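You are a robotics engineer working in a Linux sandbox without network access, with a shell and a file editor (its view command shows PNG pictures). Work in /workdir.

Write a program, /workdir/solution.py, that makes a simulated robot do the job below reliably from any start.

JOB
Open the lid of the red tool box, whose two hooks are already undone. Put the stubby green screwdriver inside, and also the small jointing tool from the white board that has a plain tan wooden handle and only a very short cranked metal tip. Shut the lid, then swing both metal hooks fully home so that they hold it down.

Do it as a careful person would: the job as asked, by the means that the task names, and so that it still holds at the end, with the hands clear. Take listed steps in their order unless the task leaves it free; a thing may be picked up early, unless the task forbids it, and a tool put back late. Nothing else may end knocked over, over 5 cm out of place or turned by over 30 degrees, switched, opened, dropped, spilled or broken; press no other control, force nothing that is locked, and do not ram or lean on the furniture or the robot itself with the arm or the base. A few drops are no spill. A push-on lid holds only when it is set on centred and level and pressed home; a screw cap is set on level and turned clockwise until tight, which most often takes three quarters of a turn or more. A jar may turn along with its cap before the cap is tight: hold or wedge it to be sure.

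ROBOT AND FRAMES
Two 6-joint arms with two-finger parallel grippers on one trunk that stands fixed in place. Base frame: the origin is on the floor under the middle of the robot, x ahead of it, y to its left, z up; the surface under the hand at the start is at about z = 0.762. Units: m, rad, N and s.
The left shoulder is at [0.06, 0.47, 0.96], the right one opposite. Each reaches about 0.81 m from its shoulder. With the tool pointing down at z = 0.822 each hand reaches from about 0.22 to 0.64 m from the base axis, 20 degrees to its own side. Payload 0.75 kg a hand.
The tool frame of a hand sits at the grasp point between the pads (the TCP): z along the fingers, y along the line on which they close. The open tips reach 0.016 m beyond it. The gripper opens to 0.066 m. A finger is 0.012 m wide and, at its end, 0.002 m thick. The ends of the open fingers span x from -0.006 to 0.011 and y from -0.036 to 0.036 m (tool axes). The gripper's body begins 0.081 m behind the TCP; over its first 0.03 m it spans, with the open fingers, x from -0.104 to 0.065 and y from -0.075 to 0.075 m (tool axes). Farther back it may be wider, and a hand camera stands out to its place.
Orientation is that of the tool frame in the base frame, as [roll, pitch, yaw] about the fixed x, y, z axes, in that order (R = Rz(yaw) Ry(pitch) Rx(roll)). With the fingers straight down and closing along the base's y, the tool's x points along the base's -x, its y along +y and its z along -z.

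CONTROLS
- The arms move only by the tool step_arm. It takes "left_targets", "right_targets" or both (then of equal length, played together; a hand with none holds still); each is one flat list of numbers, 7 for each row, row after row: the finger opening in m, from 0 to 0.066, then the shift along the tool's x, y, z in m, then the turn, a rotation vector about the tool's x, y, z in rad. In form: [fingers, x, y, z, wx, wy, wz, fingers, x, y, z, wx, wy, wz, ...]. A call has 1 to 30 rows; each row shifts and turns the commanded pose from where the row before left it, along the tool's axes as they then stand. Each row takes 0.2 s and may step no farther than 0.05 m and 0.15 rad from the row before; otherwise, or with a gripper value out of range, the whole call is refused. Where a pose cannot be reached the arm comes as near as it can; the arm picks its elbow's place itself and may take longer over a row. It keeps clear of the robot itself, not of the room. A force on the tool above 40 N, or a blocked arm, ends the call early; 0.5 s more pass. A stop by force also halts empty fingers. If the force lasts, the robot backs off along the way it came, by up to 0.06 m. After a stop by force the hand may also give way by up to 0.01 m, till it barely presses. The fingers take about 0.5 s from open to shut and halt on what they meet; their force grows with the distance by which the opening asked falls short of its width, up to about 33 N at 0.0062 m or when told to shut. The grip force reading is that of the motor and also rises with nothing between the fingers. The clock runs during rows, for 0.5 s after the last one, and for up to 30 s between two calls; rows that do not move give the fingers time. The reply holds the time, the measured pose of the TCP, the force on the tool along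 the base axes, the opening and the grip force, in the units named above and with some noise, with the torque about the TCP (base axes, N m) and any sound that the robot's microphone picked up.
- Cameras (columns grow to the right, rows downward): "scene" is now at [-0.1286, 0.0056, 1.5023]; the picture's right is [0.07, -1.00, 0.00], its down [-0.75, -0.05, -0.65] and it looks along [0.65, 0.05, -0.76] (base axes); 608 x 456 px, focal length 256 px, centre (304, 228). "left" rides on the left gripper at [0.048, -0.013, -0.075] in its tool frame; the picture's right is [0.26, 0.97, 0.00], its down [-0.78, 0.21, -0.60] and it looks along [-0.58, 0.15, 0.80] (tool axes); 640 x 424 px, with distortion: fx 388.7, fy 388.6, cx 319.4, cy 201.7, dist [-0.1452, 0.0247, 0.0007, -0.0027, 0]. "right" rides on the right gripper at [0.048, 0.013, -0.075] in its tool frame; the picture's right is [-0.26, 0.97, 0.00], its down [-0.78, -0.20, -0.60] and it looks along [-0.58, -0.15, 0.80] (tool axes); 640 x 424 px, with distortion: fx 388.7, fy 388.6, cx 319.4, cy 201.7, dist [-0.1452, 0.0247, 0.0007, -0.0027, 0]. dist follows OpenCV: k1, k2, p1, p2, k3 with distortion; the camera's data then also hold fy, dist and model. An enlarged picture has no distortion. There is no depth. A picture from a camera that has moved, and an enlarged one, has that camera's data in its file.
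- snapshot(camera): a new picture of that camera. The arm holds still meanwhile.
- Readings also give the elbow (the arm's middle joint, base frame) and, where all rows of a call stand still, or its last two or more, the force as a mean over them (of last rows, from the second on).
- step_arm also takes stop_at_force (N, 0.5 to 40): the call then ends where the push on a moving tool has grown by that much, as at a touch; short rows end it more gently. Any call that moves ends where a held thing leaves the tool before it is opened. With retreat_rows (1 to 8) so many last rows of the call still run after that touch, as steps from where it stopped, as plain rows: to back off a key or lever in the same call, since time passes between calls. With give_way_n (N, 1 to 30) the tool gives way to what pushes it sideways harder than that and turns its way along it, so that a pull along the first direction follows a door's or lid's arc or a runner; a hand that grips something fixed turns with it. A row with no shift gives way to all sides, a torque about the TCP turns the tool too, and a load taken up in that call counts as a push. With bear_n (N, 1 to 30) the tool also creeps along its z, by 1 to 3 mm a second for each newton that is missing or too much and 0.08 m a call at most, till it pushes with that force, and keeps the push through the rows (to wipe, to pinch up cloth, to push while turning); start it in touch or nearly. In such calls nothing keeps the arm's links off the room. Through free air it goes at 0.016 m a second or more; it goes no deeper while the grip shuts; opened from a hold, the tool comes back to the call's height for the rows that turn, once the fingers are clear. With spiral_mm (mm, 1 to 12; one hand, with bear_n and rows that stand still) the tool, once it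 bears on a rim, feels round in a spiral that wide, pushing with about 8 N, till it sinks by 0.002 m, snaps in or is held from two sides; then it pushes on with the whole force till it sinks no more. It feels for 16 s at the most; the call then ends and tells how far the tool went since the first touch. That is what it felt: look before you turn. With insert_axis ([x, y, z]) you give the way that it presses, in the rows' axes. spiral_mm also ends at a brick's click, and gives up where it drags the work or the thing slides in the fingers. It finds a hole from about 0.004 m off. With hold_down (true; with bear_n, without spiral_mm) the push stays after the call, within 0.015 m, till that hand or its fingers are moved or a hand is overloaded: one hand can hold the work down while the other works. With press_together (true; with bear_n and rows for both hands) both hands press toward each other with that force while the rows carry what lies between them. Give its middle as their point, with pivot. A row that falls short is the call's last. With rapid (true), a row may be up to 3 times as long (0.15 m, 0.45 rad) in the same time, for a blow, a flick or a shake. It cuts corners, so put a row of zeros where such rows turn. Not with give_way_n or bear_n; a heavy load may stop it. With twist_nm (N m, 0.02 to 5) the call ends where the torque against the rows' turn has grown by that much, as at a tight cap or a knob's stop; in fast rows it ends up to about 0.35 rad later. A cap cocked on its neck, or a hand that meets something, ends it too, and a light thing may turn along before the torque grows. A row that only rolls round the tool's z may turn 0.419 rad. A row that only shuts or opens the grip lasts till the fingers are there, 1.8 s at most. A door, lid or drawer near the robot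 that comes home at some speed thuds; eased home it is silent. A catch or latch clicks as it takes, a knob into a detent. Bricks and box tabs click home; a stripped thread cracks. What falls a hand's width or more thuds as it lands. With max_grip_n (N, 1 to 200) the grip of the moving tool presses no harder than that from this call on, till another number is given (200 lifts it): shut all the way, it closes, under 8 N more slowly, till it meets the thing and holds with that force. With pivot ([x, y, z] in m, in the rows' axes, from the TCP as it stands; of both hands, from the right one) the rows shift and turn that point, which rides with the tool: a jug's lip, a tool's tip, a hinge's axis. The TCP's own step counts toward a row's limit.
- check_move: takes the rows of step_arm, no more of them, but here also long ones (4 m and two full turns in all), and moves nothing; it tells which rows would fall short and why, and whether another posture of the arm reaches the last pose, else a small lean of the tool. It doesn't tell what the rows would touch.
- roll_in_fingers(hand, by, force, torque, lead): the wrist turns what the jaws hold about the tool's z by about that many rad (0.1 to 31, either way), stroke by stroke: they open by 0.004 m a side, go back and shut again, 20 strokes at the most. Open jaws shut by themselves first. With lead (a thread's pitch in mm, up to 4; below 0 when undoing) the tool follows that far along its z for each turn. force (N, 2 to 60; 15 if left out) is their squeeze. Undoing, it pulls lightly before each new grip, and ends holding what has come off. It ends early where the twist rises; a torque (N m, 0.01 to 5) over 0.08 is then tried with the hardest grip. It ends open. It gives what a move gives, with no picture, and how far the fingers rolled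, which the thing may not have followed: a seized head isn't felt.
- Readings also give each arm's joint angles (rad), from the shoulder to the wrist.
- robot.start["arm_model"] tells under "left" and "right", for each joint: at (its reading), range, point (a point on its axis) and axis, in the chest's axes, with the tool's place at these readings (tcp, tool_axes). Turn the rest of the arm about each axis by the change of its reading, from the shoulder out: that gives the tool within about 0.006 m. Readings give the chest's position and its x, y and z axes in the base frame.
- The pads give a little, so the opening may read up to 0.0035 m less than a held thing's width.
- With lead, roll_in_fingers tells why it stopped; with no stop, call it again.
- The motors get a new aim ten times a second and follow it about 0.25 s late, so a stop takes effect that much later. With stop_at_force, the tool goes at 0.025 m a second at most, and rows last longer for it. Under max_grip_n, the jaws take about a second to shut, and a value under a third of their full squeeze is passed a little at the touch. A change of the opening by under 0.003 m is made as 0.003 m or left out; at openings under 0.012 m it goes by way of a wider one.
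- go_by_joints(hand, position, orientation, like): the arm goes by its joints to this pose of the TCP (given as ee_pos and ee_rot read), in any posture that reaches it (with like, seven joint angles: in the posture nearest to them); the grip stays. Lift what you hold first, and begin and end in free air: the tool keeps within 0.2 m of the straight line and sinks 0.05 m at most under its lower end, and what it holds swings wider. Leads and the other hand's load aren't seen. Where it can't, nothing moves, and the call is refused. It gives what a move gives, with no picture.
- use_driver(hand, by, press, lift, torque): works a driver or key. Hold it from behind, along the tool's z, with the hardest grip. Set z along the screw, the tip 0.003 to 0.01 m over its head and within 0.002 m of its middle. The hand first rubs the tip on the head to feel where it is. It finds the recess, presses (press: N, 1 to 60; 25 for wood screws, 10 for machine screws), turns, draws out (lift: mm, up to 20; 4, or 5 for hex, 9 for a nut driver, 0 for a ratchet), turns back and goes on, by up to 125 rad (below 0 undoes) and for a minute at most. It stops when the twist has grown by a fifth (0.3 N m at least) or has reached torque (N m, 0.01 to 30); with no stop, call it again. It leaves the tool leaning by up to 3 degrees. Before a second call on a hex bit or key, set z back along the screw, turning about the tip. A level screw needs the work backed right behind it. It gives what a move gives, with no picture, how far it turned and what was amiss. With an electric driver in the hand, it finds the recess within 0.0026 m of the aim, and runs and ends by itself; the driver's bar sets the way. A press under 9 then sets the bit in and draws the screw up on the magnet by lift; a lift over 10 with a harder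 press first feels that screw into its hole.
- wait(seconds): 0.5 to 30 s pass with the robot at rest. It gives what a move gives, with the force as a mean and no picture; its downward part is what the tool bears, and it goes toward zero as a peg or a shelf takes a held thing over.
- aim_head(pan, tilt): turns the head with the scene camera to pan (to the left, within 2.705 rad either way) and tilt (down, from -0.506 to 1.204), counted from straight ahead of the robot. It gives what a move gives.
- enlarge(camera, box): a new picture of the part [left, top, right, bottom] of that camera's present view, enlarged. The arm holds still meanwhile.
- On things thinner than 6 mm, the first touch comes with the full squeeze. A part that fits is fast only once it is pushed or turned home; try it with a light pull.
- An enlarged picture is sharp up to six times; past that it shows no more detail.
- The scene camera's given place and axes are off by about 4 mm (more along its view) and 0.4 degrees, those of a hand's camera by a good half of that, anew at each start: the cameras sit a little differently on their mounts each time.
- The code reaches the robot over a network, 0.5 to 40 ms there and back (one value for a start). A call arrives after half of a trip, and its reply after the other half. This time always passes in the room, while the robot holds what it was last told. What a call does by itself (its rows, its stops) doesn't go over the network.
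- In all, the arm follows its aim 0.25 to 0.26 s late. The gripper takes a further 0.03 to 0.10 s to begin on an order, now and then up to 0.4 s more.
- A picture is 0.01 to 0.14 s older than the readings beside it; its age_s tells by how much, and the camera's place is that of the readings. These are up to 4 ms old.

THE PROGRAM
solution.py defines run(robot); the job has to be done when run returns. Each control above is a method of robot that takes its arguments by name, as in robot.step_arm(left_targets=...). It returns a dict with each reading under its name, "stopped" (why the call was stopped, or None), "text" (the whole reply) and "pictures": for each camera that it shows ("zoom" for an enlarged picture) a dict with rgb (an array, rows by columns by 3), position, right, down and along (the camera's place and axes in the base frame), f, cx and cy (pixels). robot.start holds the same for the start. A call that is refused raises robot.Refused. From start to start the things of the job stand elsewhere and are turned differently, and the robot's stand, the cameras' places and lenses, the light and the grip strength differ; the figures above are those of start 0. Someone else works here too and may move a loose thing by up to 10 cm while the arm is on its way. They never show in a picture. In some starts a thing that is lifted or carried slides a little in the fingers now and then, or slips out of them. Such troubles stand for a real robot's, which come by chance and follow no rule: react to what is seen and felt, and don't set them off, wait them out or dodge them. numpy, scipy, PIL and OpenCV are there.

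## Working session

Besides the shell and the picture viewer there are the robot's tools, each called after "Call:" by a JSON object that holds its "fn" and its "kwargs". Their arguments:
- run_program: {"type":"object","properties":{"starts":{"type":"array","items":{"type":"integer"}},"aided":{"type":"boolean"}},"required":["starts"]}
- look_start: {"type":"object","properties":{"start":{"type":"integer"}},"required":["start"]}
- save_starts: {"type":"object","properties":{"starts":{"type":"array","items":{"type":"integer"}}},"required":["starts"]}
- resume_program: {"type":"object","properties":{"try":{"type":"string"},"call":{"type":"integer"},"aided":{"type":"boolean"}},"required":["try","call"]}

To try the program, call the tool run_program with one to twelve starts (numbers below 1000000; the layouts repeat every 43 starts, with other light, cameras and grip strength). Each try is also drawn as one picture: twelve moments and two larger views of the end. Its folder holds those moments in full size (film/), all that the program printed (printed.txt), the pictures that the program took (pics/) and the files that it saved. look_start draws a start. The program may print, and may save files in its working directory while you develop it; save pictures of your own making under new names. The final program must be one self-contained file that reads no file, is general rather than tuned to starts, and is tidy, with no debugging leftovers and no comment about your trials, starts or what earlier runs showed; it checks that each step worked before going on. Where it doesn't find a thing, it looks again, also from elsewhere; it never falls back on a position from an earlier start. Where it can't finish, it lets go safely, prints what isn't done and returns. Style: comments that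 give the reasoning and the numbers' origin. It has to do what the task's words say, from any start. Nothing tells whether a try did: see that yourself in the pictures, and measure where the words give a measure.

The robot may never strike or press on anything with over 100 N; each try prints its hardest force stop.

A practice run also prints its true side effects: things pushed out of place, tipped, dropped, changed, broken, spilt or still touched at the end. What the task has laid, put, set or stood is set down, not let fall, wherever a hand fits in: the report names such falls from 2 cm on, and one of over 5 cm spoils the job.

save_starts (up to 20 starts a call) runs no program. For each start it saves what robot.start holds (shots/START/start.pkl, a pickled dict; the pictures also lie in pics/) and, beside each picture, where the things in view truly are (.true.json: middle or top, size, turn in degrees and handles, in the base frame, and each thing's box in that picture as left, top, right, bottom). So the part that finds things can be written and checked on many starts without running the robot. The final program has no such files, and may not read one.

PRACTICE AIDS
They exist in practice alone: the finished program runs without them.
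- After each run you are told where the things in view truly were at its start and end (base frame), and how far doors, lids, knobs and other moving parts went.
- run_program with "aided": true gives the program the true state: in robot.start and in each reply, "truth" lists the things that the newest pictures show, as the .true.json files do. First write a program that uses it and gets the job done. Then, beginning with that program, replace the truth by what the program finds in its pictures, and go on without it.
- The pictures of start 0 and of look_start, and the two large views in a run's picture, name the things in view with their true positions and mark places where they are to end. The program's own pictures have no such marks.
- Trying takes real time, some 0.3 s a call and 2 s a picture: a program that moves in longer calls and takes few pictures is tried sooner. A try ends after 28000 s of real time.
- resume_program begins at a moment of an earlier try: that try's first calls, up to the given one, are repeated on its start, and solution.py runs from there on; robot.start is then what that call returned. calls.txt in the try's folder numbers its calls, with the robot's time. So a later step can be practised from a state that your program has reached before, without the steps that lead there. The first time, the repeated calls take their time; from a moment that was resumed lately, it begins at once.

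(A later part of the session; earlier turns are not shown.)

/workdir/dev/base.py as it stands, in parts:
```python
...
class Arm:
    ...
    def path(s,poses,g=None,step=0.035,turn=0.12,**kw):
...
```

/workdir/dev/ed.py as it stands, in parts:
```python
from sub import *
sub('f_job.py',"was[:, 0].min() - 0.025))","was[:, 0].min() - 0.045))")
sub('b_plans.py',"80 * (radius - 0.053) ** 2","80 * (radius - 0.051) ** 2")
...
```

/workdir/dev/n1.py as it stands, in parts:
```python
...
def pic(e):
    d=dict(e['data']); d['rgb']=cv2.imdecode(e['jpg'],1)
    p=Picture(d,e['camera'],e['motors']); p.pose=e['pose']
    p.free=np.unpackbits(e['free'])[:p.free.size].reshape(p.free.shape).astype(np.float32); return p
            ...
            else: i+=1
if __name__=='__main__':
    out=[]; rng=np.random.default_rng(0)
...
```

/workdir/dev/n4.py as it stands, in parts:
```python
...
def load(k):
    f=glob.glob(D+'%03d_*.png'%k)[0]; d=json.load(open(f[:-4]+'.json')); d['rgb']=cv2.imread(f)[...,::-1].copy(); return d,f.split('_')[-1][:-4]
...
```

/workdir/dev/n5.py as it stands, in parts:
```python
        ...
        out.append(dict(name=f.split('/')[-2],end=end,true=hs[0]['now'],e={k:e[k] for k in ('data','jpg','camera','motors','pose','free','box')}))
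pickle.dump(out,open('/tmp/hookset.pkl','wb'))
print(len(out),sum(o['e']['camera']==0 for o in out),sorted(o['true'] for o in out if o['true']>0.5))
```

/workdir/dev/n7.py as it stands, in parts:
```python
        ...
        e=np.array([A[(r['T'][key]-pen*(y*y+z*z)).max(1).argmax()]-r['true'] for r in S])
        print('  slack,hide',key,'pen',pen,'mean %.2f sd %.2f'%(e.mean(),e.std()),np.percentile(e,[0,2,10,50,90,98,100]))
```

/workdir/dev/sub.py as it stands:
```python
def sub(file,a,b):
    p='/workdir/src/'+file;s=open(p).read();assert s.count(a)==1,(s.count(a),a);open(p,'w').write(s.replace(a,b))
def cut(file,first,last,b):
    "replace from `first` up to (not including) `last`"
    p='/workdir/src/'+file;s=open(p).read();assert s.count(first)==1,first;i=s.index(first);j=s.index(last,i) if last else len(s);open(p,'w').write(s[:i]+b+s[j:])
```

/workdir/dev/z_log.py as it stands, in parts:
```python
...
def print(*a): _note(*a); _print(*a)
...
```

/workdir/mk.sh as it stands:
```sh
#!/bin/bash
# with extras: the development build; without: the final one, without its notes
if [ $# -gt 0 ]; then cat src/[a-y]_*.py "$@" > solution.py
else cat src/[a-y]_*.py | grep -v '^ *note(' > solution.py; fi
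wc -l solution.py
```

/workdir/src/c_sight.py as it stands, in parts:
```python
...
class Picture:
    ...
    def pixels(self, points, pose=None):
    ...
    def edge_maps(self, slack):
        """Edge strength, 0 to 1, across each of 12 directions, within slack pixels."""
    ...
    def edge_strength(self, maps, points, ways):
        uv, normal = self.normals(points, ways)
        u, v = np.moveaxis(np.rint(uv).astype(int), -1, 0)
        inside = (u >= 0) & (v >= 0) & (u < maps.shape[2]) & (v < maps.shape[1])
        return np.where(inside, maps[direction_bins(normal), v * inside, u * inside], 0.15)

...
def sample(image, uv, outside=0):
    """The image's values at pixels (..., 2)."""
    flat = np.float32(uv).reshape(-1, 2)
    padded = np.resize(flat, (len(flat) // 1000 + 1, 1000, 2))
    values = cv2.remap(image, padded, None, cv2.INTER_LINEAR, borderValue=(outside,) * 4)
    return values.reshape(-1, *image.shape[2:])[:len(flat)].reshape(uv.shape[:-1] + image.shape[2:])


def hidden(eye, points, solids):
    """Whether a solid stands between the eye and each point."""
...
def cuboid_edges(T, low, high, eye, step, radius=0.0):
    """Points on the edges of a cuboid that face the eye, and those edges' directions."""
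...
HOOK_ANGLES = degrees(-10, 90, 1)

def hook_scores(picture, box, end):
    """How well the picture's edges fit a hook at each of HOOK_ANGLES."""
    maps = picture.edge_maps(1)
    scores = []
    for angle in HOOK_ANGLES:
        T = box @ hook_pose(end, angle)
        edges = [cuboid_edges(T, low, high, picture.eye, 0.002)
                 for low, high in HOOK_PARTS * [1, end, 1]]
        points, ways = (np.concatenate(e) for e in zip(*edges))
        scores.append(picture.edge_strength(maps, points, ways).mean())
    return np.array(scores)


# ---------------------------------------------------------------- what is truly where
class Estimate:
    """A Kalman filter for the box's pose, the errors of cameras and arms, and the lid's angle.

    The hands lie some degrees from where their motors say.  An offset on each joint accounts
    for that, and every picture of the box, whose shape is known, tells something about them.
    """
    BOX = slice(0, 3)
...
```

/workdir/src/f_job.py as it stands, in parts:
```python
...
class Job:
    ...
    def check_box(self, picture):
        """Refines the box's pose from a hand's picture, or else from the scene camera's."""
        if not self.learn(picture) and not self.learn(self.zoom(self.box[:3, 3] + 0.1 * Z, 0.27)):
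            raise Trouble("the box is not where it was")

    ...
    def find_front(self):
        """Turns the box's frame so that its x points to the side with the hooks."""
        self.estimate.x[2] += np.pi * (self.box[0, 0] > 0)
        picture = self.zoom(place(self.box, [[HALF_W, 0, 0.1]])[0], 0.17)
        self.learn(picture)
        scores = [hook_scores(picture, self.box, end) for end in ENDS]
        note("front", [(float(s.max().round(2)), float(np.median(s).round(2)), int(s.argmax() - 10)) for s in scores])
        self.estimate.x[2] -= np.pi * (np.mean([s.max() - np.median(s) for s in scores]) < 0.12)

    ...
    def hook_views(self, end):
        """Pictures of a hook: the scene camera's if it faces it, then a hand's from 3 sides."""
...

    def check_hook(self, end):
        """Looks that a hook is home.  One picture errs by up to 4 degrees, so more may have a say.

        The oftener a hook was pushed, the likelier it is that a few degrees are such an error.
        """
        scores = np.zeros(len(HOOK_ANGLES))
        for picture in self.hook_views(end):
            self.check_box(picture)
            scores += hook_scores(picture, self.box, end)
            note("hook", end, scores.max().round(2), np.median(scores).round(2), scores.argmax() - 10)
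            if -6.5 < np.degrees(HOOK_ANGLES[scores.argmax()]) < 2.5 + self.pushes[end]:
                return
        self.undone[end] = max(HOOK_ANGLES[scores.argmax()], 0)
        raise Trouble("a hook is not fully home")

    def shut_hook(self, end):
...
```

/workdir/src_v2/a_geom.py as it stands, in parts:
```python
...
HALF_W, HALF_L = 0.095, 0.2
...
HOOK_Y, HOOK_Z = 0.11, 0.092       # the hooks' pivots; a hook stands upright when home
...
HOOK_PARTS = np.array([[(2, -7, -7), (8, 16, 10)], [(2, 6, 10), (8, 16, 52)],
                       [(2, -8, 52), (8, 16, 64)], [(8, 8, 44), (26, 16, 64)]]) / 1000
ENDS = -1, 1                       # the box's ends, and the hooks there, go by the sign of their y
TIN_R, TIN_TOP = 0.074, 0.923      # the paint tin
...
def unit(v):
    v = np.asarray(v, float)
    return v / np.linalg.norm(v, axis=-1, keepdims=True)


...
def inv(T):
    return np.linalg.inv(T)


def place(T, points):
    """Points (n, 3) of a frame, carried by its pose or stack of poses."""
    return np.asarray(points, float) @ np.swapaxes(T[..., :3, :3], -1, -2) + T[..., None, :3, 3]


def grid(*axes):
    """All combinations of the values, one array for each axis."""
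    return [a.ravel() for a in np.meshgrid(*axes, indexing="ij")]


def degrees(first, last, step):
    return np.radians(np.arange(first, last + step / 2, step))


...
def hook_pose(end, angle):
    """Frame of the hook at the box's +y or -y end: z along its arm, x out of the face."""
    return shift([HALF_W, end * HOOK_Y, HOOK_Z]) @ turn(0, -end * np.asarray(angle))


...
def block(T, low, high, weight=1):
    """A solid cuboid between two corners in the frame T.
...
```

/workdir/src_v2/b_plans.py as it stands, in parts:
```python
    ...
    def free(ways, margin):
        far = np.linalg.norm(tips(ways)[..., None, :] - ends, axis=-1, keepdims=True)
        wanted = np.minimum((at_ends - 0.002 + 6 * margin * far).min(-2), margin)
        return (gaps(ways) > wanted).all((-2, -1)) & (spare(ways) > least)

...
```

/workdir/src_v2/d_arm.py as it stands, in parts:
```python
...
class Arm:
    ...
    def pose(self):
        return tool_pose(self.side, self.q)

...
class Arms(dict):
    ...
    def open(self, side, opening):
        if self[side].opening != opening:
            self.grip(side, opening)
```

```bash
cd /workdir && cat > dev/n8.py <<'EOF'
from n1 import *
# crops of hook pictures, rectified onto the box's front plane
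H=pickle.load(open('/tmp/hookset.pkl','rb'))
def rect(p,box,end,x=0.008,res=0.0002):
    ys=np.arange(-0.035,0.045,res); zs=np.arange(0.168,0.068,-res)
    y,z=np.meshgrid(ys,zs); pts=np.stack([0*y+HALF_W+x,end*(HOOK_Y+y),z],-1)
    return sample(p.rgb,p.pixels(place(box,pts.reshape(-1,3)).reshape(pts.shape)))
if __name__=='__main__':
    sel=[h for h in H if h['e']['camera']==0][::23][:4]+[h for h in H if h['e']['camera']!=0][::11][:8]
    ims=[]
    for h in sel:
        p=pic(h['e']); box=h['e']['box']; im=rect(p,box,h['end'])
        e=place(inv(box),[p.eye])[0]-[HALF_W,h['end']*HOOK_Y,0.125]
        im=np.uint8(255*(im/255.)**0.7)[...,::-1].copy()
        cv2.putText(im,f"{h['name'][-8:]} {h['true']} {(e*1000).round().astype(int)}",(2,14),0,0.45,(0,255,255),1); ims.append(im)
    cv2.imwrite('/tmp/x.png',np.vstack([np.hstack(ims[i:i+4]) for i in range(0,12,4)]))
    E=np.array([place(inv(h['e']['box']),[pic(h['e']).eye])[0]-[HALF_W,h['end']*HOOK_Y,0.125] for h in H if h['e']['camera']!=0])
    print(len(E),np.percentile(np.degrees(np.arcsin(unit(E)[:,0])),[0,10,25,50,75,90,100]).round(),np.percentile(np.linalg.norm(E,axis=1),[0,50,100]).round(2))
EOF
cd dev && python n8.py; grep -n "def plan_view" -A32 ../src/b_plans.py
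```

```text
250:def plan_view(target, distance, wish, side, mount, near, solids):
251-    """Put a hand's camera so that it sees the target, if possible along the direction wished.
252-
253-    mount is the camera's pose on the hand; near are joint angles not to stray far from.
254-    """
255-    heading, tilt, roll, farther = grid(degrees(0, 340, 20), degrees(5, 65, 10),
256-                                        degrees(0, 340, 20), (1, 1.25))
257-    camera = (shift(target) @ turn(2, heading) @ turn(1, np.pi - tilt) @ turn(2, roll)
258-              @ slide(2, -distance * farther))
259-    sight = camera[:, :3, 2]
260-    hand = camera @ turn(0, 0.15) @ inv(mount)     # low in the picture the fingers are wider apart
261-    cost = (0.05 * (1 - sight @ unit(wish)) + 0.01 * (farther - 1)
262-            + 0.001 * ((joints(side, hand)[0] - near) ** 2).sum(1))
263-    cost += hidden(np.asarray(target) + 0.02 * Z, camera[:, :3, 3], solids) * 0.05
264-    padded = [(into, half + 0.015, weight) for into, half, weight in solids]
265-    return best_plan(hand[:, None], cost, [OPEN], [padded], [side])
266-
267-
268-def explore(start, goal, free):
269-    """Yields the corners of winding ways between two postures; free tells which legs are clear.
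270-
271-    A tree of short legs grows at random from each end, until a straight leg joins the two.
272-    Corners that prove needless are left out.
273-    """
274-    def legs(first, last, steps):
275-        return np.linspace(first, last, steps, axis=-2)
276-
277-    random, trees = np.random.default_rng(0), ([[start]], [[goal]])
278-    for _ in range(60):
279-        for tree in trees:
280-            tips = np.array([branch[-1] for branch in tree])
281-            aims = random.normal(tree[0][0], 0.8, (80, 6))
282-            nearest = np.linalg.norm(aims[:, None] - tips, axis=2).argmin(1)Traceback (most recent call last):
  File "/workdir/dev/n8.py", line 16, in <module>
    cv2.imwrite('/tmp/x.png',np.vstack([np.hstack(ims[i:i+4]) for i in range(0,12,4)]))
                             ~~~~~~~~~^^^^^^^^^^^^^^^^^^^^^^^^^^^^^^^^^^^^^^^^^^^^^^^^
    return _nx.concatenate(arrs, 0, dtype=dtype, casting=casting)
           ~~~~~~~~~~~~~~~^^^^^^^^^^^^^^^^^^^^^^^^^^^^^^^^^^^^^^^
ValueError: all the input array dimensions except for the concatenation axis must match exactly, but along dimension 1, the array at index 0 has size 1600 and the array at index 2 has size 800
```

View /tmp/x.png

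```text
The path /tmp/x.png does not exist. Please provide a valid path.
```

```bash
cd /workdir/dev && sed -i 's/\[::11\]\[:8\]/[::7][:8]/' n8.py && python n8.py
```

```text
Traceback (most recent call last):
  File "/workdir/dev/n8.py", line 16, in <module>
    cv2.imwrite('/tmp/x.png',np.vstack([np.hstack(ims[i:i+4]) for i in range(0,12,4)]))
                             ~~~~~~~~~^^^^^^^^^^^^^^^^^^^^^^^^^^^^^^^^^^^^^^^^^^^^^^^^
ValueError: all the input array dimensions except for the concatenation axis must match exactly, but along dimension 1, the array at index 0 has size 1600 and the array at index 2 has size 800
```

View /tmp/x.png

```text
The path /tmp/x.png does not exist. Please provide a valid path.
```

```bash
cd /workdir/dev && python - <<'EOF'
import pickle
H=pickle.load(open('/tmp/hookset.pkl','rb')); print(len(H), sum(h['e']['camera']==0 for h in H))
EOF
sed -i "s/sel=\[h for h in H if h\['e'\]\['camera'\]==0\].*/hd=[h for h in H if h['e']['camera']==0]; hn=[h for h in H if h['e']['camera']!=0]; sel=hd[::len(hd)\/\/4][:4]+hn[::len(hn)\/\/8][:8]/" n8.py && python n8.py
```

```text
112 24
88 [-5. 13. 21. 25. 29. 35. 45.] [0.18 0.21 0.26]
```

View /tmp/x.png

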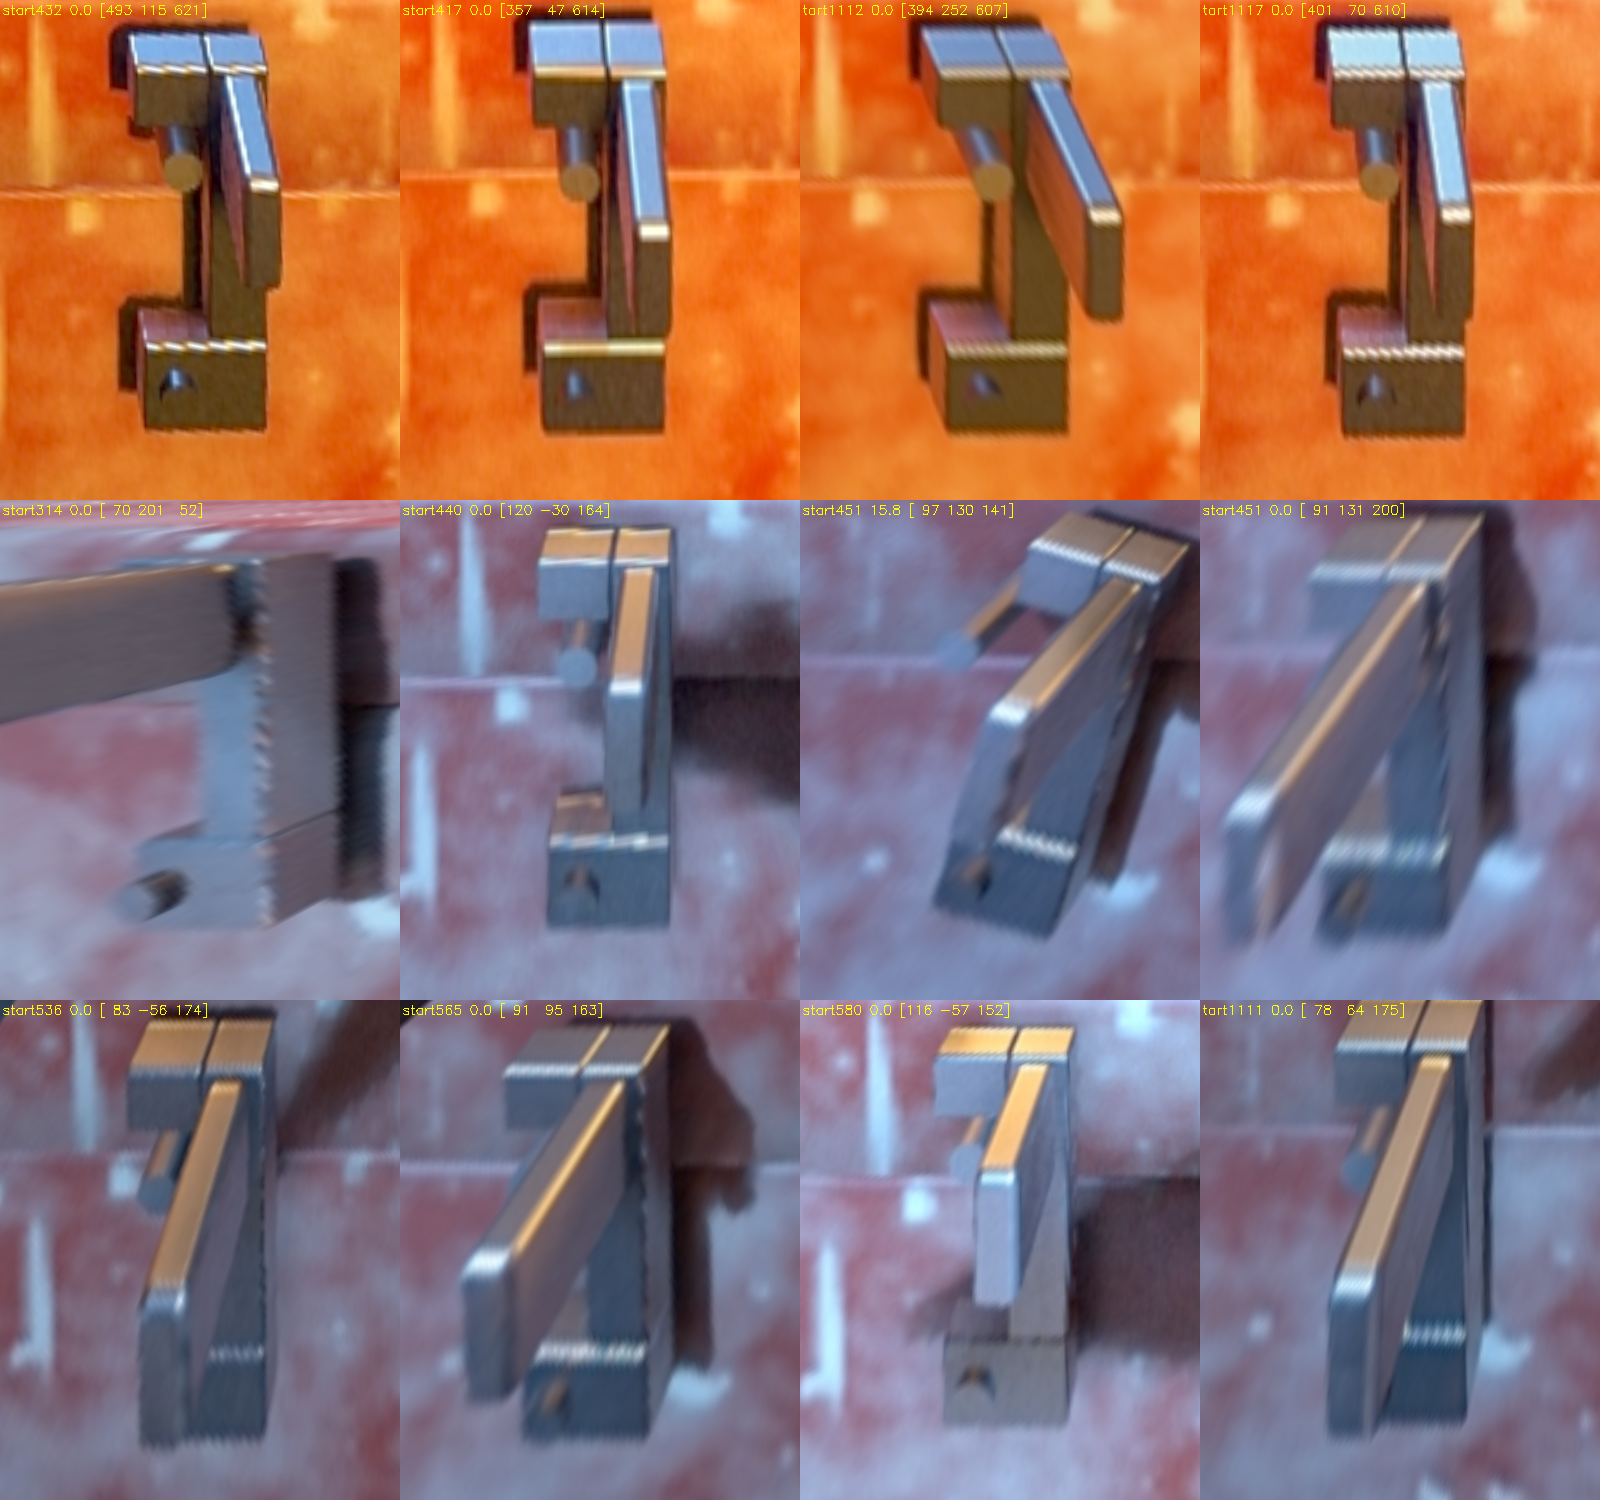

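```bash
cd /workdir/dev && cat > n9.py <<'EOF'
from n1 import *
H=[h for h in pickle.load(open('/tmp/hookset.pkl','rb')) if h['true']<19]
def crop(h):
    p=pic(h['e']); h['p']=p; h['box']=h['e']['box']
    uv=p.pixels(place(h['box'],[[HALF_W+0.01,h['end']*HOOK_Y,0.125]]))[0]
    u0,v0=np.maximum(uv-130,0).astype(int)
    p.tone=p.tone[v0:v0+260,u0:u0+260]; p.free=p.free[v0:v0+260,u0:u0+260]; p.centre=p.centre-[u0,v0]
    h['maps']=p.edge_maps(0); h['maps1']=p.edge_maps(1); h['move']=np.zeros(3)
for h in H: crop(h)
names='x0 x1 by0 y1 bz0 bz1 ay0 top hy0 hz0 tx1 ty0 ty1 tz0 tz1 r'.split()
q0=dict(zip(names,[2,8,-7,16,-7,10,6,64,-8,52,26,8,14,42,62,0.5]))
def parts(q):
    g=lambda s:[q[k] for k in s.split()]
    return np.array([[g('x0 by0 bz0'),g('x1 y1 bz1')],[g('x0 ay0 bz1'),g('x1 y1 top')],[g('x0 hy0 hz0'),g('x1 ay0 top')],[g('x1 ty0 tz0'),g('tx1 ty1 tz1')]])/1000
def edges(h,q,angle,hide=True):
    T=h['box']@hook_pose(h['end'],angle); ps=parts(q)*[1,h['end'],1]; P=[];W=[]; eye=h['p'].eye
    for i,(lo,hi) in enumerate(ps):
        pts,w=cuboid_edges(T,lo,hi,eye,0.002,q['r']/1000)
        if hide:
            keep=~hidden(eye,pts,[block(T,*s) for j,s in enumerate(ps) if j!=i]); pts,w=pts[keep],w[keep]
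        P.append(pts);W.append(w)
    return np.concatenate(P),np.concatenate(W)
def moves_for(h,r=0.004,n=17):
    # across the line of sight
    s=unit(place(h['box'],[[HALF_W,h['end']*HOOK_Y,0.125]])[0]-h['p'].eye); a=unit(np.cross(s,Z)); b=np.cross(s,a)
    u,v=grid(*[np.linspace(-r,r,n)]*2); return np.outer(u,a)+np.outer(v,b)
def align(q):
    for h in H:
        P,W=edges(h,q,np.radians(h['true'])); m=moves_for(h,0.004,21)
        s=h['p'].edge_strength(h['maps'],P+m[:,None],W).mean(1); h['move']=m[s.argmax()]
def total(q):
    out=[]
    for h in H:
        P,W=edges(h,q,np.radians(h['true'])); m=h['move']+moves_for(h,0.0004,3)
        out.append(h['p'].edge_strength(h['maps'],P+m[:,None],W).mean(1).max())
    return np.mean(out)
if __name__=='__main__':
    q=dict(q0)
    for it in range(3):
        align(q); best=total(q); print(it,round(best,4),flush=True)
        for k in names:
            for d in ([-3,-2,-1,1,2,3] if it==0 else [-1,-0.5,0.5,1]):
                t=dict(q); t[k]=q0[k]+d
                if t['r']<0 or t['r']>2: continue
                s=total(t)
                if s>best: best,q=s,t
        q0=dict(q); print(q,round(best,4),flush=True)
    align(q); M=np.array([h['move']@h['box'][:3,:3]*[1,h['end'],1] for h in H])*1000; print(M.mean(0).round(1),M.std(0).round(1))
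    pickle.dump(q,open('/tmp/hookq.pkl','wb'))
EOF
time python n9.py; nproc
```

```text
0 0.4496
{'x0': 2, 'x1': 8, 'by0': -8, 'y1': 17, 'bz0': -9, 'bz1': 7, 'ay0': 6, 'top': 64, 'hy0': -10, 'hz0': 53, 'tx1': 26, 'ty0': 8, 'ty1': 14, 'tz0': 41, 'tz1': 64, 'r': 0.5} 0.4962
1 0.5041
{'x0': 2, 'x1': 8, 'by0': -7.5, 'y1': 17, 'bz0': -9, 'bz1': 7, 'ay0': 5.5, 'top': 64, 'hy0': -10, 'hz0': 53, 'tx1': 26, 'ty0': 8, 'ty1': 14, 'tz0': 41.5, 'tz1': 64, 'r': 1.0} 0.5118
2 0.512
{'x0': 1.5, 'x1': 8, 'by0': -8.0, 'y1': 17, 'bz0': -9.5, 'bz1': 7, 'ay0': 5.5, 'top': 64, 'hy0': -10, 'hz0': 53, 'tx1': 26, 'ty0': 7.5, 'ty1': 14.5, 'tz0': 42.0, 'tz1': 63, 'r': 1.0} 0.5208
[ 0.6  0.7 -0.3] [0.8 1.3 0.6]
2
real	1m12.612s
user	1m10.937s
sys	0m1.856s
```

```bash
cd /workdir/dev && cat > n10.py <<'EOF'
from n9 import *
q=pickle.load(open('/tmp/hookq.pkl','rb')); align(q)
hd=[h for h in H if h['e']['camera']==0]; hn=[h for h in H if h['e']['camera']!=0]; sel=hd[::len(hd)//2][:2]+hn[::len(hn)//6][:6]
ims=[]
for h in sel:
    full=pic(h['e']); P,W=edges(h,q,np.radians(h['true'])); uv=full.pixels(P+h['move']); c=(uv.min(0)+uv.max(0))/2; half=np.ptp(uv,axis=0).max()/2+8; k=200/half
    im=cv2.warpAffine(full.rgb,np.array([[k,0,200-k*c[0]],[0,k,200-k*c[1]]]),(400,400),flags=cv2.INTER_CUBIC)
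    im=np.uint8(255*(im/255.)**0.7)[...,::-1].copy()
    for u in (uv-c)*k+200: cv2.circle(im,tuple(u.round().astype(int)),1,(0,255,0),-1)
    ims.append(im)
cv2.imwrite('/tmp/x.png',np.vstack([np.hstack(ims[i:i+4]) for i in range(0,8,4)]))
np.set_printoptions(precision=1,suppress=True,linewidth=150)
A=np.arange(-10,22,1.0)
for h in H:
    m=moves_for(h,0.005,21); h['m2']=(m*m).sum(1)*1e6; h['T']={0:[],1:[]}
    for a in A:
        P,W=edges(h,q,np.radians(a))
        for s,k in ((0,'maps'),(1,'maps1')): h['T'][s].append(h['p'].edge_strength(h[k],P+m[:,None],W).mean(1))
for S in hd,hn:
    for s in 0,1:
        for pen in 1,0.01,0.003,0.001,0:
            e=np.array([A[(np.array(h['T'][s])-pen*h['m2']).max(1).argmax()]-h['true'] for h in S])
            print(len(S),s,pen,'mean %.2f sd %.2f'%(e.mean(),e.std()),np.percentile(e,[0,2,10,50,90,98,100]))
for h in hn:
    e=A[(np.array(h['T'][0])-0.001*h['m2']).max(1).argmax()]-h['true']; d=unit(place(inv(h['box']),[h['p'].eye])[0]-[HALF_W,h['end']*HOOK_Y,0.125])
    if abs(e)>1.5 or h['true']>0.5: print(h['name'],h['true'],round(e,1),d*[1,h['end'],1]*100,np.max(h['T'][0]).round(2))
EOF
time python n10.py
```

```text
24 0 1 mean 1.46 sd 1.71 [-3.  -2.5  0.   1.   3.7  4.5  5. ]
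24 0 0.01 mean 0.29 sd 0.73 [-1. -1.  0.  0.  1.  2.  2.]
24 0 0.003 mean 0.21 sd 0.58 [-1.  -0.5  0.   0.   1.   1.5  2. ]
24 0 0.001 mean 0.17 sd 0.37 [0. 0. 0. 0. 1. 1. 1.]
24 0 0 mean 0.12 sd 0.33 [0.  0.  0.  0.  0.7 1.  1. ]
24 1 1 mean 1.50 sd 1.73 [-3.  -2.5  0.   2.   3.7  4.5  5. ]
24 1 0.01 mean 0.54 sd 0.91 [-2.  -1.5  0.   1.   1.7  2.   2. ]
24 1 0.003 mean 0.42 sd 0.64 [0. 0. 0. 0. 1. 2. 2.]
24 1 0.001 mean 0.25 sd 0.52 [0.  0.  0.  0.  1.  1.5 2. ]
24 1 0 mean 0.00 sd 0.58 [-1.  -1.  -0.7  0.   0.   1.5  2. ]
84 0 1 mean 0.68 sd 1.89 [-5.  -4.  -1.3  1.   2.   4.8  7. ]
84 0 0.01 mean 0.13 sd 1.35 [-3.  -2.1 -1.   0.   1.   3.2  7. ]
84 0 0.003 mean -0.06 sd 1.26 [-2.8 -2.  -1.   0.   1.   2.8  7. ]
84 0 0.001 mean -0.16 sd 1.35 [-4.8 -2.3 -1.   0.   1.   2.8  7. ]
84 0 0 mean -0.38 sd 1.67 [-9.  -4.6 -1.   0.   1.   2.3  5. ]
84 1 1 mean 0.50 sd 1.74 [-4.  -4.  -1.   1.   2.   4.2  7. ]
84 1 0.01 mean 0.28 sd 1.41 [-3.  -3.  -1.   0.   1.   4.4  7. ]
84 1 0.003 mean 0.18 sd 1.32 [-3.  -2.  -1.   0.   1.   4.4  7. ]
84 1 0.001 mean 0.02 sd 1.59 [-5.8 -2.3 -1.   0.   1.   5.2  8. ]
84 1 0 mean -0.19 sd 1.82 [-7.  -6.5 -1.   0.   1.   5.   5.7]
042_start314 0.0 -3.0 [32.  91.8 23.6] 0.51
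042_start321 13.4 -0.4 [39.9 61.4 68.1] 0.52
042_start321 18.0 -1.0 [39.7 61.  68.6] 0.52
042_start321 18.7 -0.7 [40.2 62.9 66.5] 0.52
048_start451 11.3 -0.3 [39.3 59.8 69.8] 0.53
048_start451 11.3 1.7 [ 5.7 34.7 93.6] 0.69
048_start451 11.3 -0.3 [42.8 61.7 66.1] 0.54
048_start451 11.3 -0.3 [-8.6 84.  53.5] 0.39
048_start451 15.8 0.2 [44.2 60.4 66.4] 0.51
048_start451 15.8 1.2 [ 6.1 32.5 94.4] 0.58
048_start451 15.8 1.2 [45.1 60.6 65.5] 0.5
048_start451 15.8 -4.8 [-6.5 85.1 52.1] 0.48
048_start455 0.0 -2.0 [35.  51.6 78.1] 0.5
048_start479 0.0 7.0 [50.2 13.8 85.3] 0.17
051_start479 0.0 5.0 [45.5 11.2 88.3] 0.52
052_start623 0.0 -2.0 [14.7 45.  88.1] 0.52
053_start608 1.2 -1.2 [44.7 43.6 78.1] 0.51
real	1m16.972s
user	1m14.560s
sys	0m2.596s
```

View /tmp/x.png

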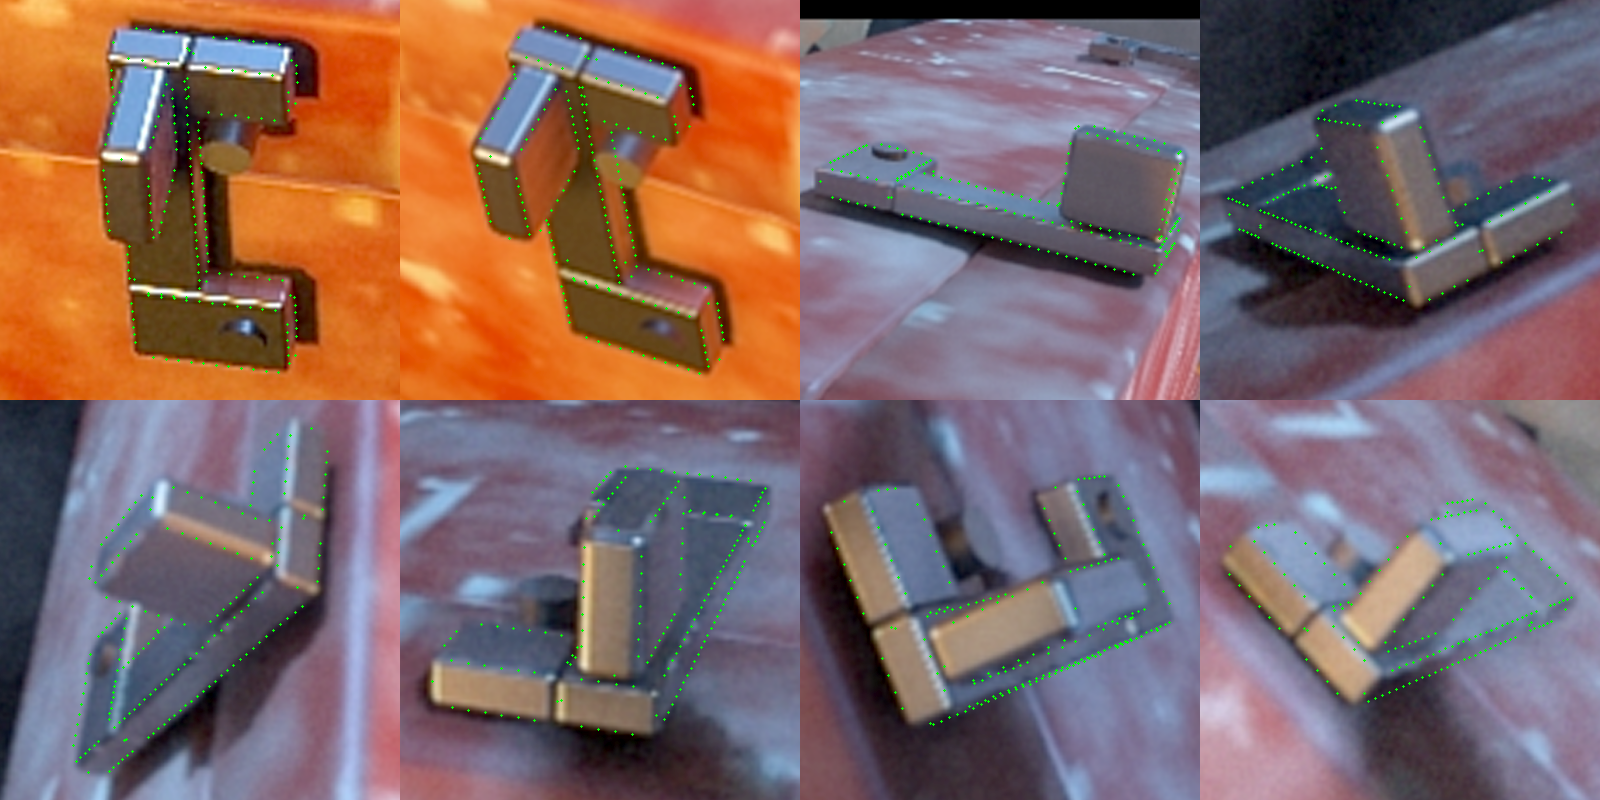

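```bash
cd /workdir/dev && cat > n11.py <<'EOF'
from n9 import *
q=pickle.load(open('/tmp/hookq.pkl','rb'))
sel=[h for h in H if h['name'].endswith('479')]
ims=[]
for h in sel:
    full=pic(h['e']); P,W=edges(h,q,np.radians(h['true'])); uv=full.pixels(P)
    im=full.rgb*(0.5+0.5*full.free[...,None]); im=np.uint8(255*(im/255.)**0.7)[...,::-1].copy()
    for u in uv[::3]: cv2.circle(im,tuple(u.round().astype(int)),0,(0,255,0),-1)
    cv2.putText(im,h['name']+' %d'%h['end'],(2,14),0,0.5,(0,255,255),1); ims.append(im)
print(len(ims))
while len(ims)%3: ims.append(0*ims[0])
cv2.imwrite('/tmp/x.png',np.vstack([np.hstack(ims[i:i+3]) for i in range(0,len(ims),3)]))
EOF
python n11.py; cd ..; grep -n "hook" -A1 runs/048_start479/notes.txt | tail -30 | cut -c1-150;  grep -n "hook" -A1 runs/051_start479/notes.txt | tail -30 | cut -c1-150
```

```text
3
120:[179] > shut_hook -1
121-[183]   learn 1 True 0 box [ 0.394 -0.218] 24.7 (array([ 6.2, -1.6]), 'lid', -0.0)
--
126:[188] hook pressed [ 1.054 -0.323 -1.817]
127:[189] > check_hook -1
128-[192]   learn 1 True 0 box [ 0.397 -0.216] 25.2 (array([9.4, 0.2]), 'lid', -0.0)
129:[192] hook -1 0.29 0.2 -4
130-[192] > survey
--
151:[209] Not done: swing the hooks home
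152-[209] cpu 200
122:[178] > shut_hook -1
123-[182]   learn 1 True 0 box [ 0.393 -0.217] 24.4 (array([ 6.1, -3.1]), 'lid', -0.0)
--
129:[187] hook pressed [ 0.039 -0.883 -1.457]
130:[188] > check_hook -1
131-[191]   learn 1 True 0 box [ 0.393 -0.217] 24.5 (array([ 5.9, -2.6]), 'lid', -0.0)
132:[191] hook -1 0.49 0.3 2
133-[191] > survey
--
137:[195] > shut_hook 1
138-[198]   learn -1 True 0 box [ 0.392 -0.215] 24.6 (array([ 5., -1.]), 'lid', -0.0)
--
141:[203] hook pressed [-1.559 -5.454 -1.141]
142:[204] > check_hook 1
143-[207]   learn -1 True 0 box [ 0.395 -0.218] 23.8 (array([6.8, 0.5]), 'lid', -0.0)
144:[207] hook 1 0.45 0.28 -1
145-[207] > survey
--
149:[212] Both tools are in the box, the lid is shut and both hooks are home. The box stands 1.9 cm from its place.
150-[212] cpu 185
```

View /tmp/x.png

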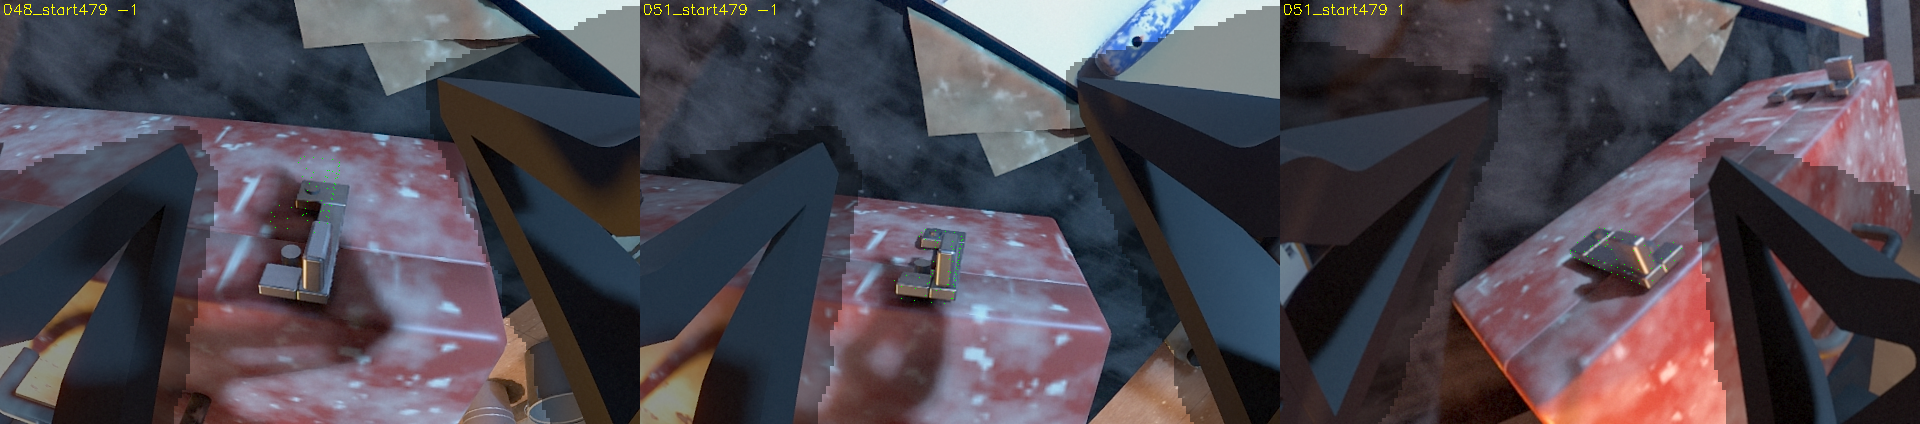

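```bash
cd /workdir && cp -r src src_v3 && cat dev/sub.py && grep -n "HOOK_PARTS" src/*.py && sed -n 290,315p src/a_geom.py && grep -n "^def block" -A8 src/a_geom.py && grep -h "front" runs/0[45]*/notes.txt runs/060*/notes.txt | head -5
```

```text
def sub(file,a,b):
    p='/workdir/src/'+file;s=open(p).read();assert s.count(a)==1,(s.count(a),a);open(p,'w').write(s.replace(a,b))
def cut(file,first,last,b):
    "replace from `first` up to (not including) `last`"
    p='/workdir/src/'+file;s=open(p).read();assert s.count(first)==1,first;i=s.index(first);j=s.index(last,i) if last else len(s);open(p,'w').write(s[:i]+b+s[j:])
src/a_geom.py:36:HOOK_PARTS = np.array([[(2, -7, -7), (8, 16, 10)], [(2, 6, 10), (8, 16, 52)],
src/b_plans.py:93:    parts = HOOK_PARTS * [1, end, 1]
src/c_sight.py:219:                 for low, high in HOOK_PARTS * [1, end, 1]]
    return ([block(T, (s * w, -l, z0), (s * (w - WALL), l, z1)) for s in (-1, 1)]
            + [block(T, (-w, s * l, z0), (w, s * (l - WALL), z1)) for s in (-1, 1)])


def box_solids(box, angle, handle=True, hooks=True):
    """The box with its lid at this angle; the part to be worked on can be left out."""
    lid = box @ lid_pose(angle)
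    if angle < 0.1:
        solids = [block(box, (-HALF_W, -HALF_L, 0), (HALF_W, HALF_L, LID_TOP))]
    else:
        solids = tray(box, 0, RIM) + tray(lid, RIM, LID_TOP)
        solids.append(block(lid, (-HALF_W, -HALF_L, LID_TOP - WALL), (HALF_W, HALF_L, LID_TOP)))
    if handle:
        solids.append(block(lid, (-BAR_R, -BAR_HALF - BAR_R, LID_TOP),
                            (BAR_R, BAR_HALF + BAR_R, BAR_Z + BAR_R)))
    for end in (-1, 1):
        solids.append(block(lid @ shift([HALF_W, end * HOOK_Y, PIN_Z]),
                            (0, -0.004, -0.004), (0.012, 0.004, 0.004)))
        if hooks:
            solids.append(block(box, (HALF_W, end * 0.095, 0.075),
                                (HALF_W + 0.026, end * 0.175, RIM + 0.025)))
    return solids


def slab(top, weight=1, start=0):
    """Everything in front of the robot up to this height, from some distance on."""
272:def block(T, low, high, weight=1):
273-    """A solid cuboid between two corners in the frame T.
274-
275-    A gap to it counts weight times, for things that the fingers are meant to come close to.
276-    """
277-    low, high = np.asarray(low, float), np.asarray(high, float)
278-    return inv(T @ shift((low + high) / 2)), np.abs(high - low) / 2, weight
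279-
280-
[7] front [(0.30000001192092896, 0.25999999046325684, 79), (0.23000000417232513, 0.20000000298023224, 31)]
[7] front [(0.6000000238418579, 0.4000000059604645, 55), (0.5199999809265137, 0.3100000023841858, 54)]
[7] front [(0.3199999928474426, 0.27000001072883606, 23), (0.28999999165534973, 0.2199999988079071, 46)]
[7] front [(0.6100000143051147, 0.38999998569488525, 54), (0.49000000953674316, 0.2800000011920929, 53)]
[7] front [(0.28999999165534973, 0.23000000417232513, 64), (0.20999999344348907, 0.1599999964237213, 30)]
```

```bash
cd /workdir && python - <<'EOF'
import sys; sys.path.insert(0,'dev')
from sub import *
cut('a_geom.py','HOOK_PARTS = np.array','ENDS = -1, 1','''HOOK_PARTS = np.array([[(2, -7, -10), (8, 18, 7)], [(2, 6, 7), (8, 18, 64)],
                       [(2, -9, 53), (8, 6, 64)], [(8, 8, 42), (26, 15, 63)]]) / 1000
''')
cut('c_sight.py','def hook_scores','# ---------------------------------------------------------------- what is truly where','''def hook_scores(picture, box, end):
    """How well the picture's edges fit a hook at each of HOOK_ANGLES.

    Each millimetre that the box's place is off would pass for a degree of the hook's, so the hook
    may shift across the picture, at a small cost.
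    """
    maps = picture.edge_maps(0)
    moves = np.array(grid(*[np.linspace(-0.004, 0.004, 17)] * 2)).T @ picture.pose[:3, :2].T
    scores = []
    for angle in HOOK_ANGLES:
        parts = [(box @ hook_pose(end, angle), *part) for part in HOOK_PARTS * [1, end, 1]]
        edges = [cuboid_edges(*part, picture.eye, 0.002, 0.001) for part in parts]
        points, ways = (np.concatenate(e) for e in zip(*edges))
        seen = ~hidden(picture.eye, points, [block(*part) for part in parts])
        fits = picture.edge_strength(maps, points[seen] + moves[:, None], ways[seen]).mean(1)
        scores.append(np.max(fits - 2000 * (moves ** 2).sum(1)))
    return np.array(scores)


''')
EOF
grep -n "def hidden" -A10 src/c_sight.py | tail -5
cd dev && cat > n12.py <<'EOF'
from n1 import *
import time
# all hook pictures after a push, and the pictures that tell front from back
out=[]; fronts=[]; k=int(sys.argv[1])
for f in sorted(glob.glob('/workdir/runs/04[1-8]*/log.pkl')+glob.glob('/workdir/runs/0[56]*/log.pkl'))[k::2]:
    L=pickle.load(open(f,'rb')); name=f.split('/')[-2]; start=int(name.split('start')[1])
    z=[e for e in L if e['what']=='survey' and e['camera']==0][:3]
    if len(z)==3 and 'box' in z[2] and z[2]['call']<12:
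        e=z[2]; fronts.append((name,start%43,[hook_scores(pic(e),e['box'],end) for end in ENDS]))
    for e in L:
        if not e['what'].startswith(('check_hook','shut_hook')) or 'box' not in e: continue
        p=pic(e); box=e['box']
        c=[np.linalg.norm(p.pixels(place(box,[[HALF_W,end*HOOK_Y,0.12]]))[0]-np.array(p.rgb.shape[1::-1])/2) for end in ENDS]
        end=ENDS[int(np.argmin(c))]
        at=place(box,[[HALF_W,end*HOOK_Y,0.12]])[0]
        hs=[t for n,t in e['truth'].items() if 'hook' in n and np.linalg.norm(np.array(t['centre'])-at)<0.06 and t['call']==e['call']]
        if not hs or (hs[0]['now']>45 and not e['what'].startswith('check')): continue
        t=time.time(); s=hook_scores(p,box,end)
        out.append(dict(name=name,end=end,true=hs[0]['now'],cam=e['camera'],what=e['what'],s=s,t=time.time()-t))
pickle.dump((out,fronts),open(f'/tmp/hk{k}.pkl','wb'))
EOF
(python n12.py 0 & python n12.py 1; wait) 2>&1 | tail -5
cat > n13.py <<'EOF'
import pickle,numpy as np
np.set_printoptions(precision=2,suppress=True,linewidth=170)
O,F=[sum(x,[]) for x in zip(*[pickle.load(open(f'/tmp/hk{k}.pkl','rb')) for k in (0,1)])]
away={0,1,4,6,10,13,15,20,21,23,25,29,34,35,36,39,40}
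for back in True,False:
    v=np.array([np.mean([s.max()-np.median(s) for s in S]) for n,l,S in F if (l in away)==back]); print('back' if back else 'front',len(v),np.percentile(v,[0,5,50,95,100]))
print('front angles',np.percentile([s.argmax()-10 for n,l,S in F if l not in away for s in S],[0,5,50,95,100]))
print('time',np.mean([o['t'] for o in O]))
for cam in True,False:
    S=[o for o in O if (o['cam']==0)==cam]; e=np.array([o['s'].argmax()-10-o['true'] for o in S]); c=np.array([o['s'].max()-np.median(o['s']) for o in S])
    print(len(S),'err',np.percentile(e,[0,2,10,50,90,98,100]),'contrast',np.percentile(c,[0,2,10,50,100]))
    for o,ee,cc in zip(S,e,c):
        if abs(ee)>2.1 or cc<0.17: print('  ',o['name'],o['what'],o['true'],round(ee,1),round(float(cc),2),round(float(o['s'].max()),2))
EOF
python n13.py
```

```text
121-        near, far = np.sort([(-half - start) / way, (half - start) / way], 0)
122-        result |= (near.max(1) < np.minimum(far.min(1), 0.99)) & (far.min(1) > 0)
123-    return result
124-
125-
back 67 [0.03 0.03 0.04 0.09 0.1 ]
front 26 [0.25 0.25 0.3  0.34 0.34]
front angles [48.   48.55 51.   53.   53.  ]
time 0.894423538020679
24 err [0.   0.   0.   0.   1.   1.54 2.  ] contrast [0.32 0.32 0.35 0.43 0.5 ]
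88 err [-5.7  -3.21 -1.    0.    1.3   4.18 87.  ] contrast [0.05 0.07 0.21 0.31 0.43]
   048_start440 check_hook 0.0 4.0 0.31 0.51
   048_start451 check_hook 11.3 4.7 0.37 0.75
   048_start451 shut_hook 11.3 -0.3 0.16 0.38
   048_start451 check_hook 15.8 2.2 0.15 0.58
   048_start451 shut_hook 15.8 -3.8 0.16 0.46
   051_start494 check_hook 0.0 0.0 0.11 0.49
   052_start623 check_hook 0.0 -3.0 0.19 0.53
   053_start666 check_hook 0.0 0.0 0.05 0.46
   048_start479 check_hook 0.0 87.0 0.05 0.18
   051_start479 check_hook 0.0 3.0 0.4 0.59
   052_start565 shut_hook 38.7 -5.7 0.32 0.51
   052_start580 check_hook 0.0 -2.0 0.08 0.46
```

```bash
cd /workdir/dev && cat >> n13.py <<'EOF'
A=np.arange(-10,91)
for cam in True,False:
    S=[o for o in O if (o['cam']==0)==cam and o['true']<0.5]
    good=np.array([o['s'][(A>-5)&(A<=2)].max()-o['s'][A>=5].max() for o in S])
    print('home',np.percentile(good,[0,2,5,10,25,50,100]).round(3))
    for d in 4,5,6:
        S=[o for o in O if (o['cam']==0)==cam and o['true']<40]
        bad=np.array([o['s'][(A-o['true']+d>-5)&(A-o['true']+d<=2)].max()-o['s'][A-o['true']+d>=5].max() for o in S])
        print(' short by',d,np.sort(bad)[-8:].round(3).tolist())
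EOF
python n13.py | tail -8
```

```text
home [0.09 0.1  0.1  0.12 0.14 0.16 0.23]
 short by 4 [-0.052, -0.05, -0.038, -0.036, -0.03, -0.025, -0.024, -0.007]
 short by 5 [-0.106, -0.105, -0.105, -0.101, -0.099, -0.085, -0.074, -0.047]
 short by 6 [-0.145, -0.143, -0.135, -0.134, -0.133, -0.128, -0.123, -0.093]
home [-0.06 -0.01  0.03  0.08  0.1   0.13  0.23]
 short by 4 [0.022, 0.024, 0.027, 0.029, 0.038, 0.038, 0.045, 0.048]
 short by 5 [-0.016, -0.01, -0.002, 0.001, 0.01, 0.022, 0.023, 0.025]
 short by 6 [-0.028, -0.022, -0.022, -0.02, -0.01, -0.006, -0.002, 0.02]
```

```bash
cd /workdir && python - <<'EOF'
import sys; sys.path.insert(0,'dev')
from sub import *
cut('f_job.py','    def check_hook(self, end):','        self.undone[end] = max(','''    def check_hook(self, end):
        """Looks from one side after another, until home fits clearly better than 5 degrees short.

        A picture mostly errs by a degree, but one along the box's face by several.  The oftener a
        hook was pushed, the likelier it is that what remains is such an error.
        """
        short = np.degrees(HOOK_ANGLES) - self.pushes[end]
        scores = np.zeros(len(HOOK_ANGLES))
        for picture in self.hook_views(end):
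            self.check_box(picture)
            scores += hook_scores(picture, self.box, end)
            note("hook", end, scores.max().round(2), (scores[short < 1.5].max() - scores[short > 3.5].max()).round(2), scores.argmax() - 10, [round(t["now"], 1) for n, t in TRUTH.items() if "hook" in n and "now" in t])
            if scores[short < 1.5].max() > scores[short > 3.5].max() + 0.05:
                return
''')
sub('f_job.py','for s in scores]) < 0.12)','for s in scores]) < 0.17)')
EOF
grep -n "def find_front" -A9 src/f_job.py; ./mk.sh dev/z_log.py; python -c "import solution"; python - <<'EOF'
for l in (6,20,21,25,10,4,23,0,39,13,36,2): print(l+43*18 if l+43*18>768 else l+43*19,end=', ')
EOF
```

```text
193:    def find_front(self):
194-        """Turns the box's frame so that its x points to the side with the hooks."""
195-        self.estimate.x[2] += np.pi * (self.box[0, 0] > 0)
196-        picture = self.zoom(place(self.box, [[HALF_W, 0, 0.1]])[0], 0.17)
197-        self.learn(picture)
198-        scores = [hook_scores(picture, self.box, end) for end in ENDS]
199-        note("front", [(float(s.max().round(2)), float(np.median(s).round(2)), int(s.argmax() - 10)) for s in scores])
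200-        self.estimate.x[2] -= np.pi * (np.mean([s.max() - np.median(s) for s in scores]) < 0.17)
201-
202-    def find_tin(self, picture):
2228 solution.py
780, 794, 795, 799, 784, 778, 797, 774, 813, 787, 810, 776, 
```

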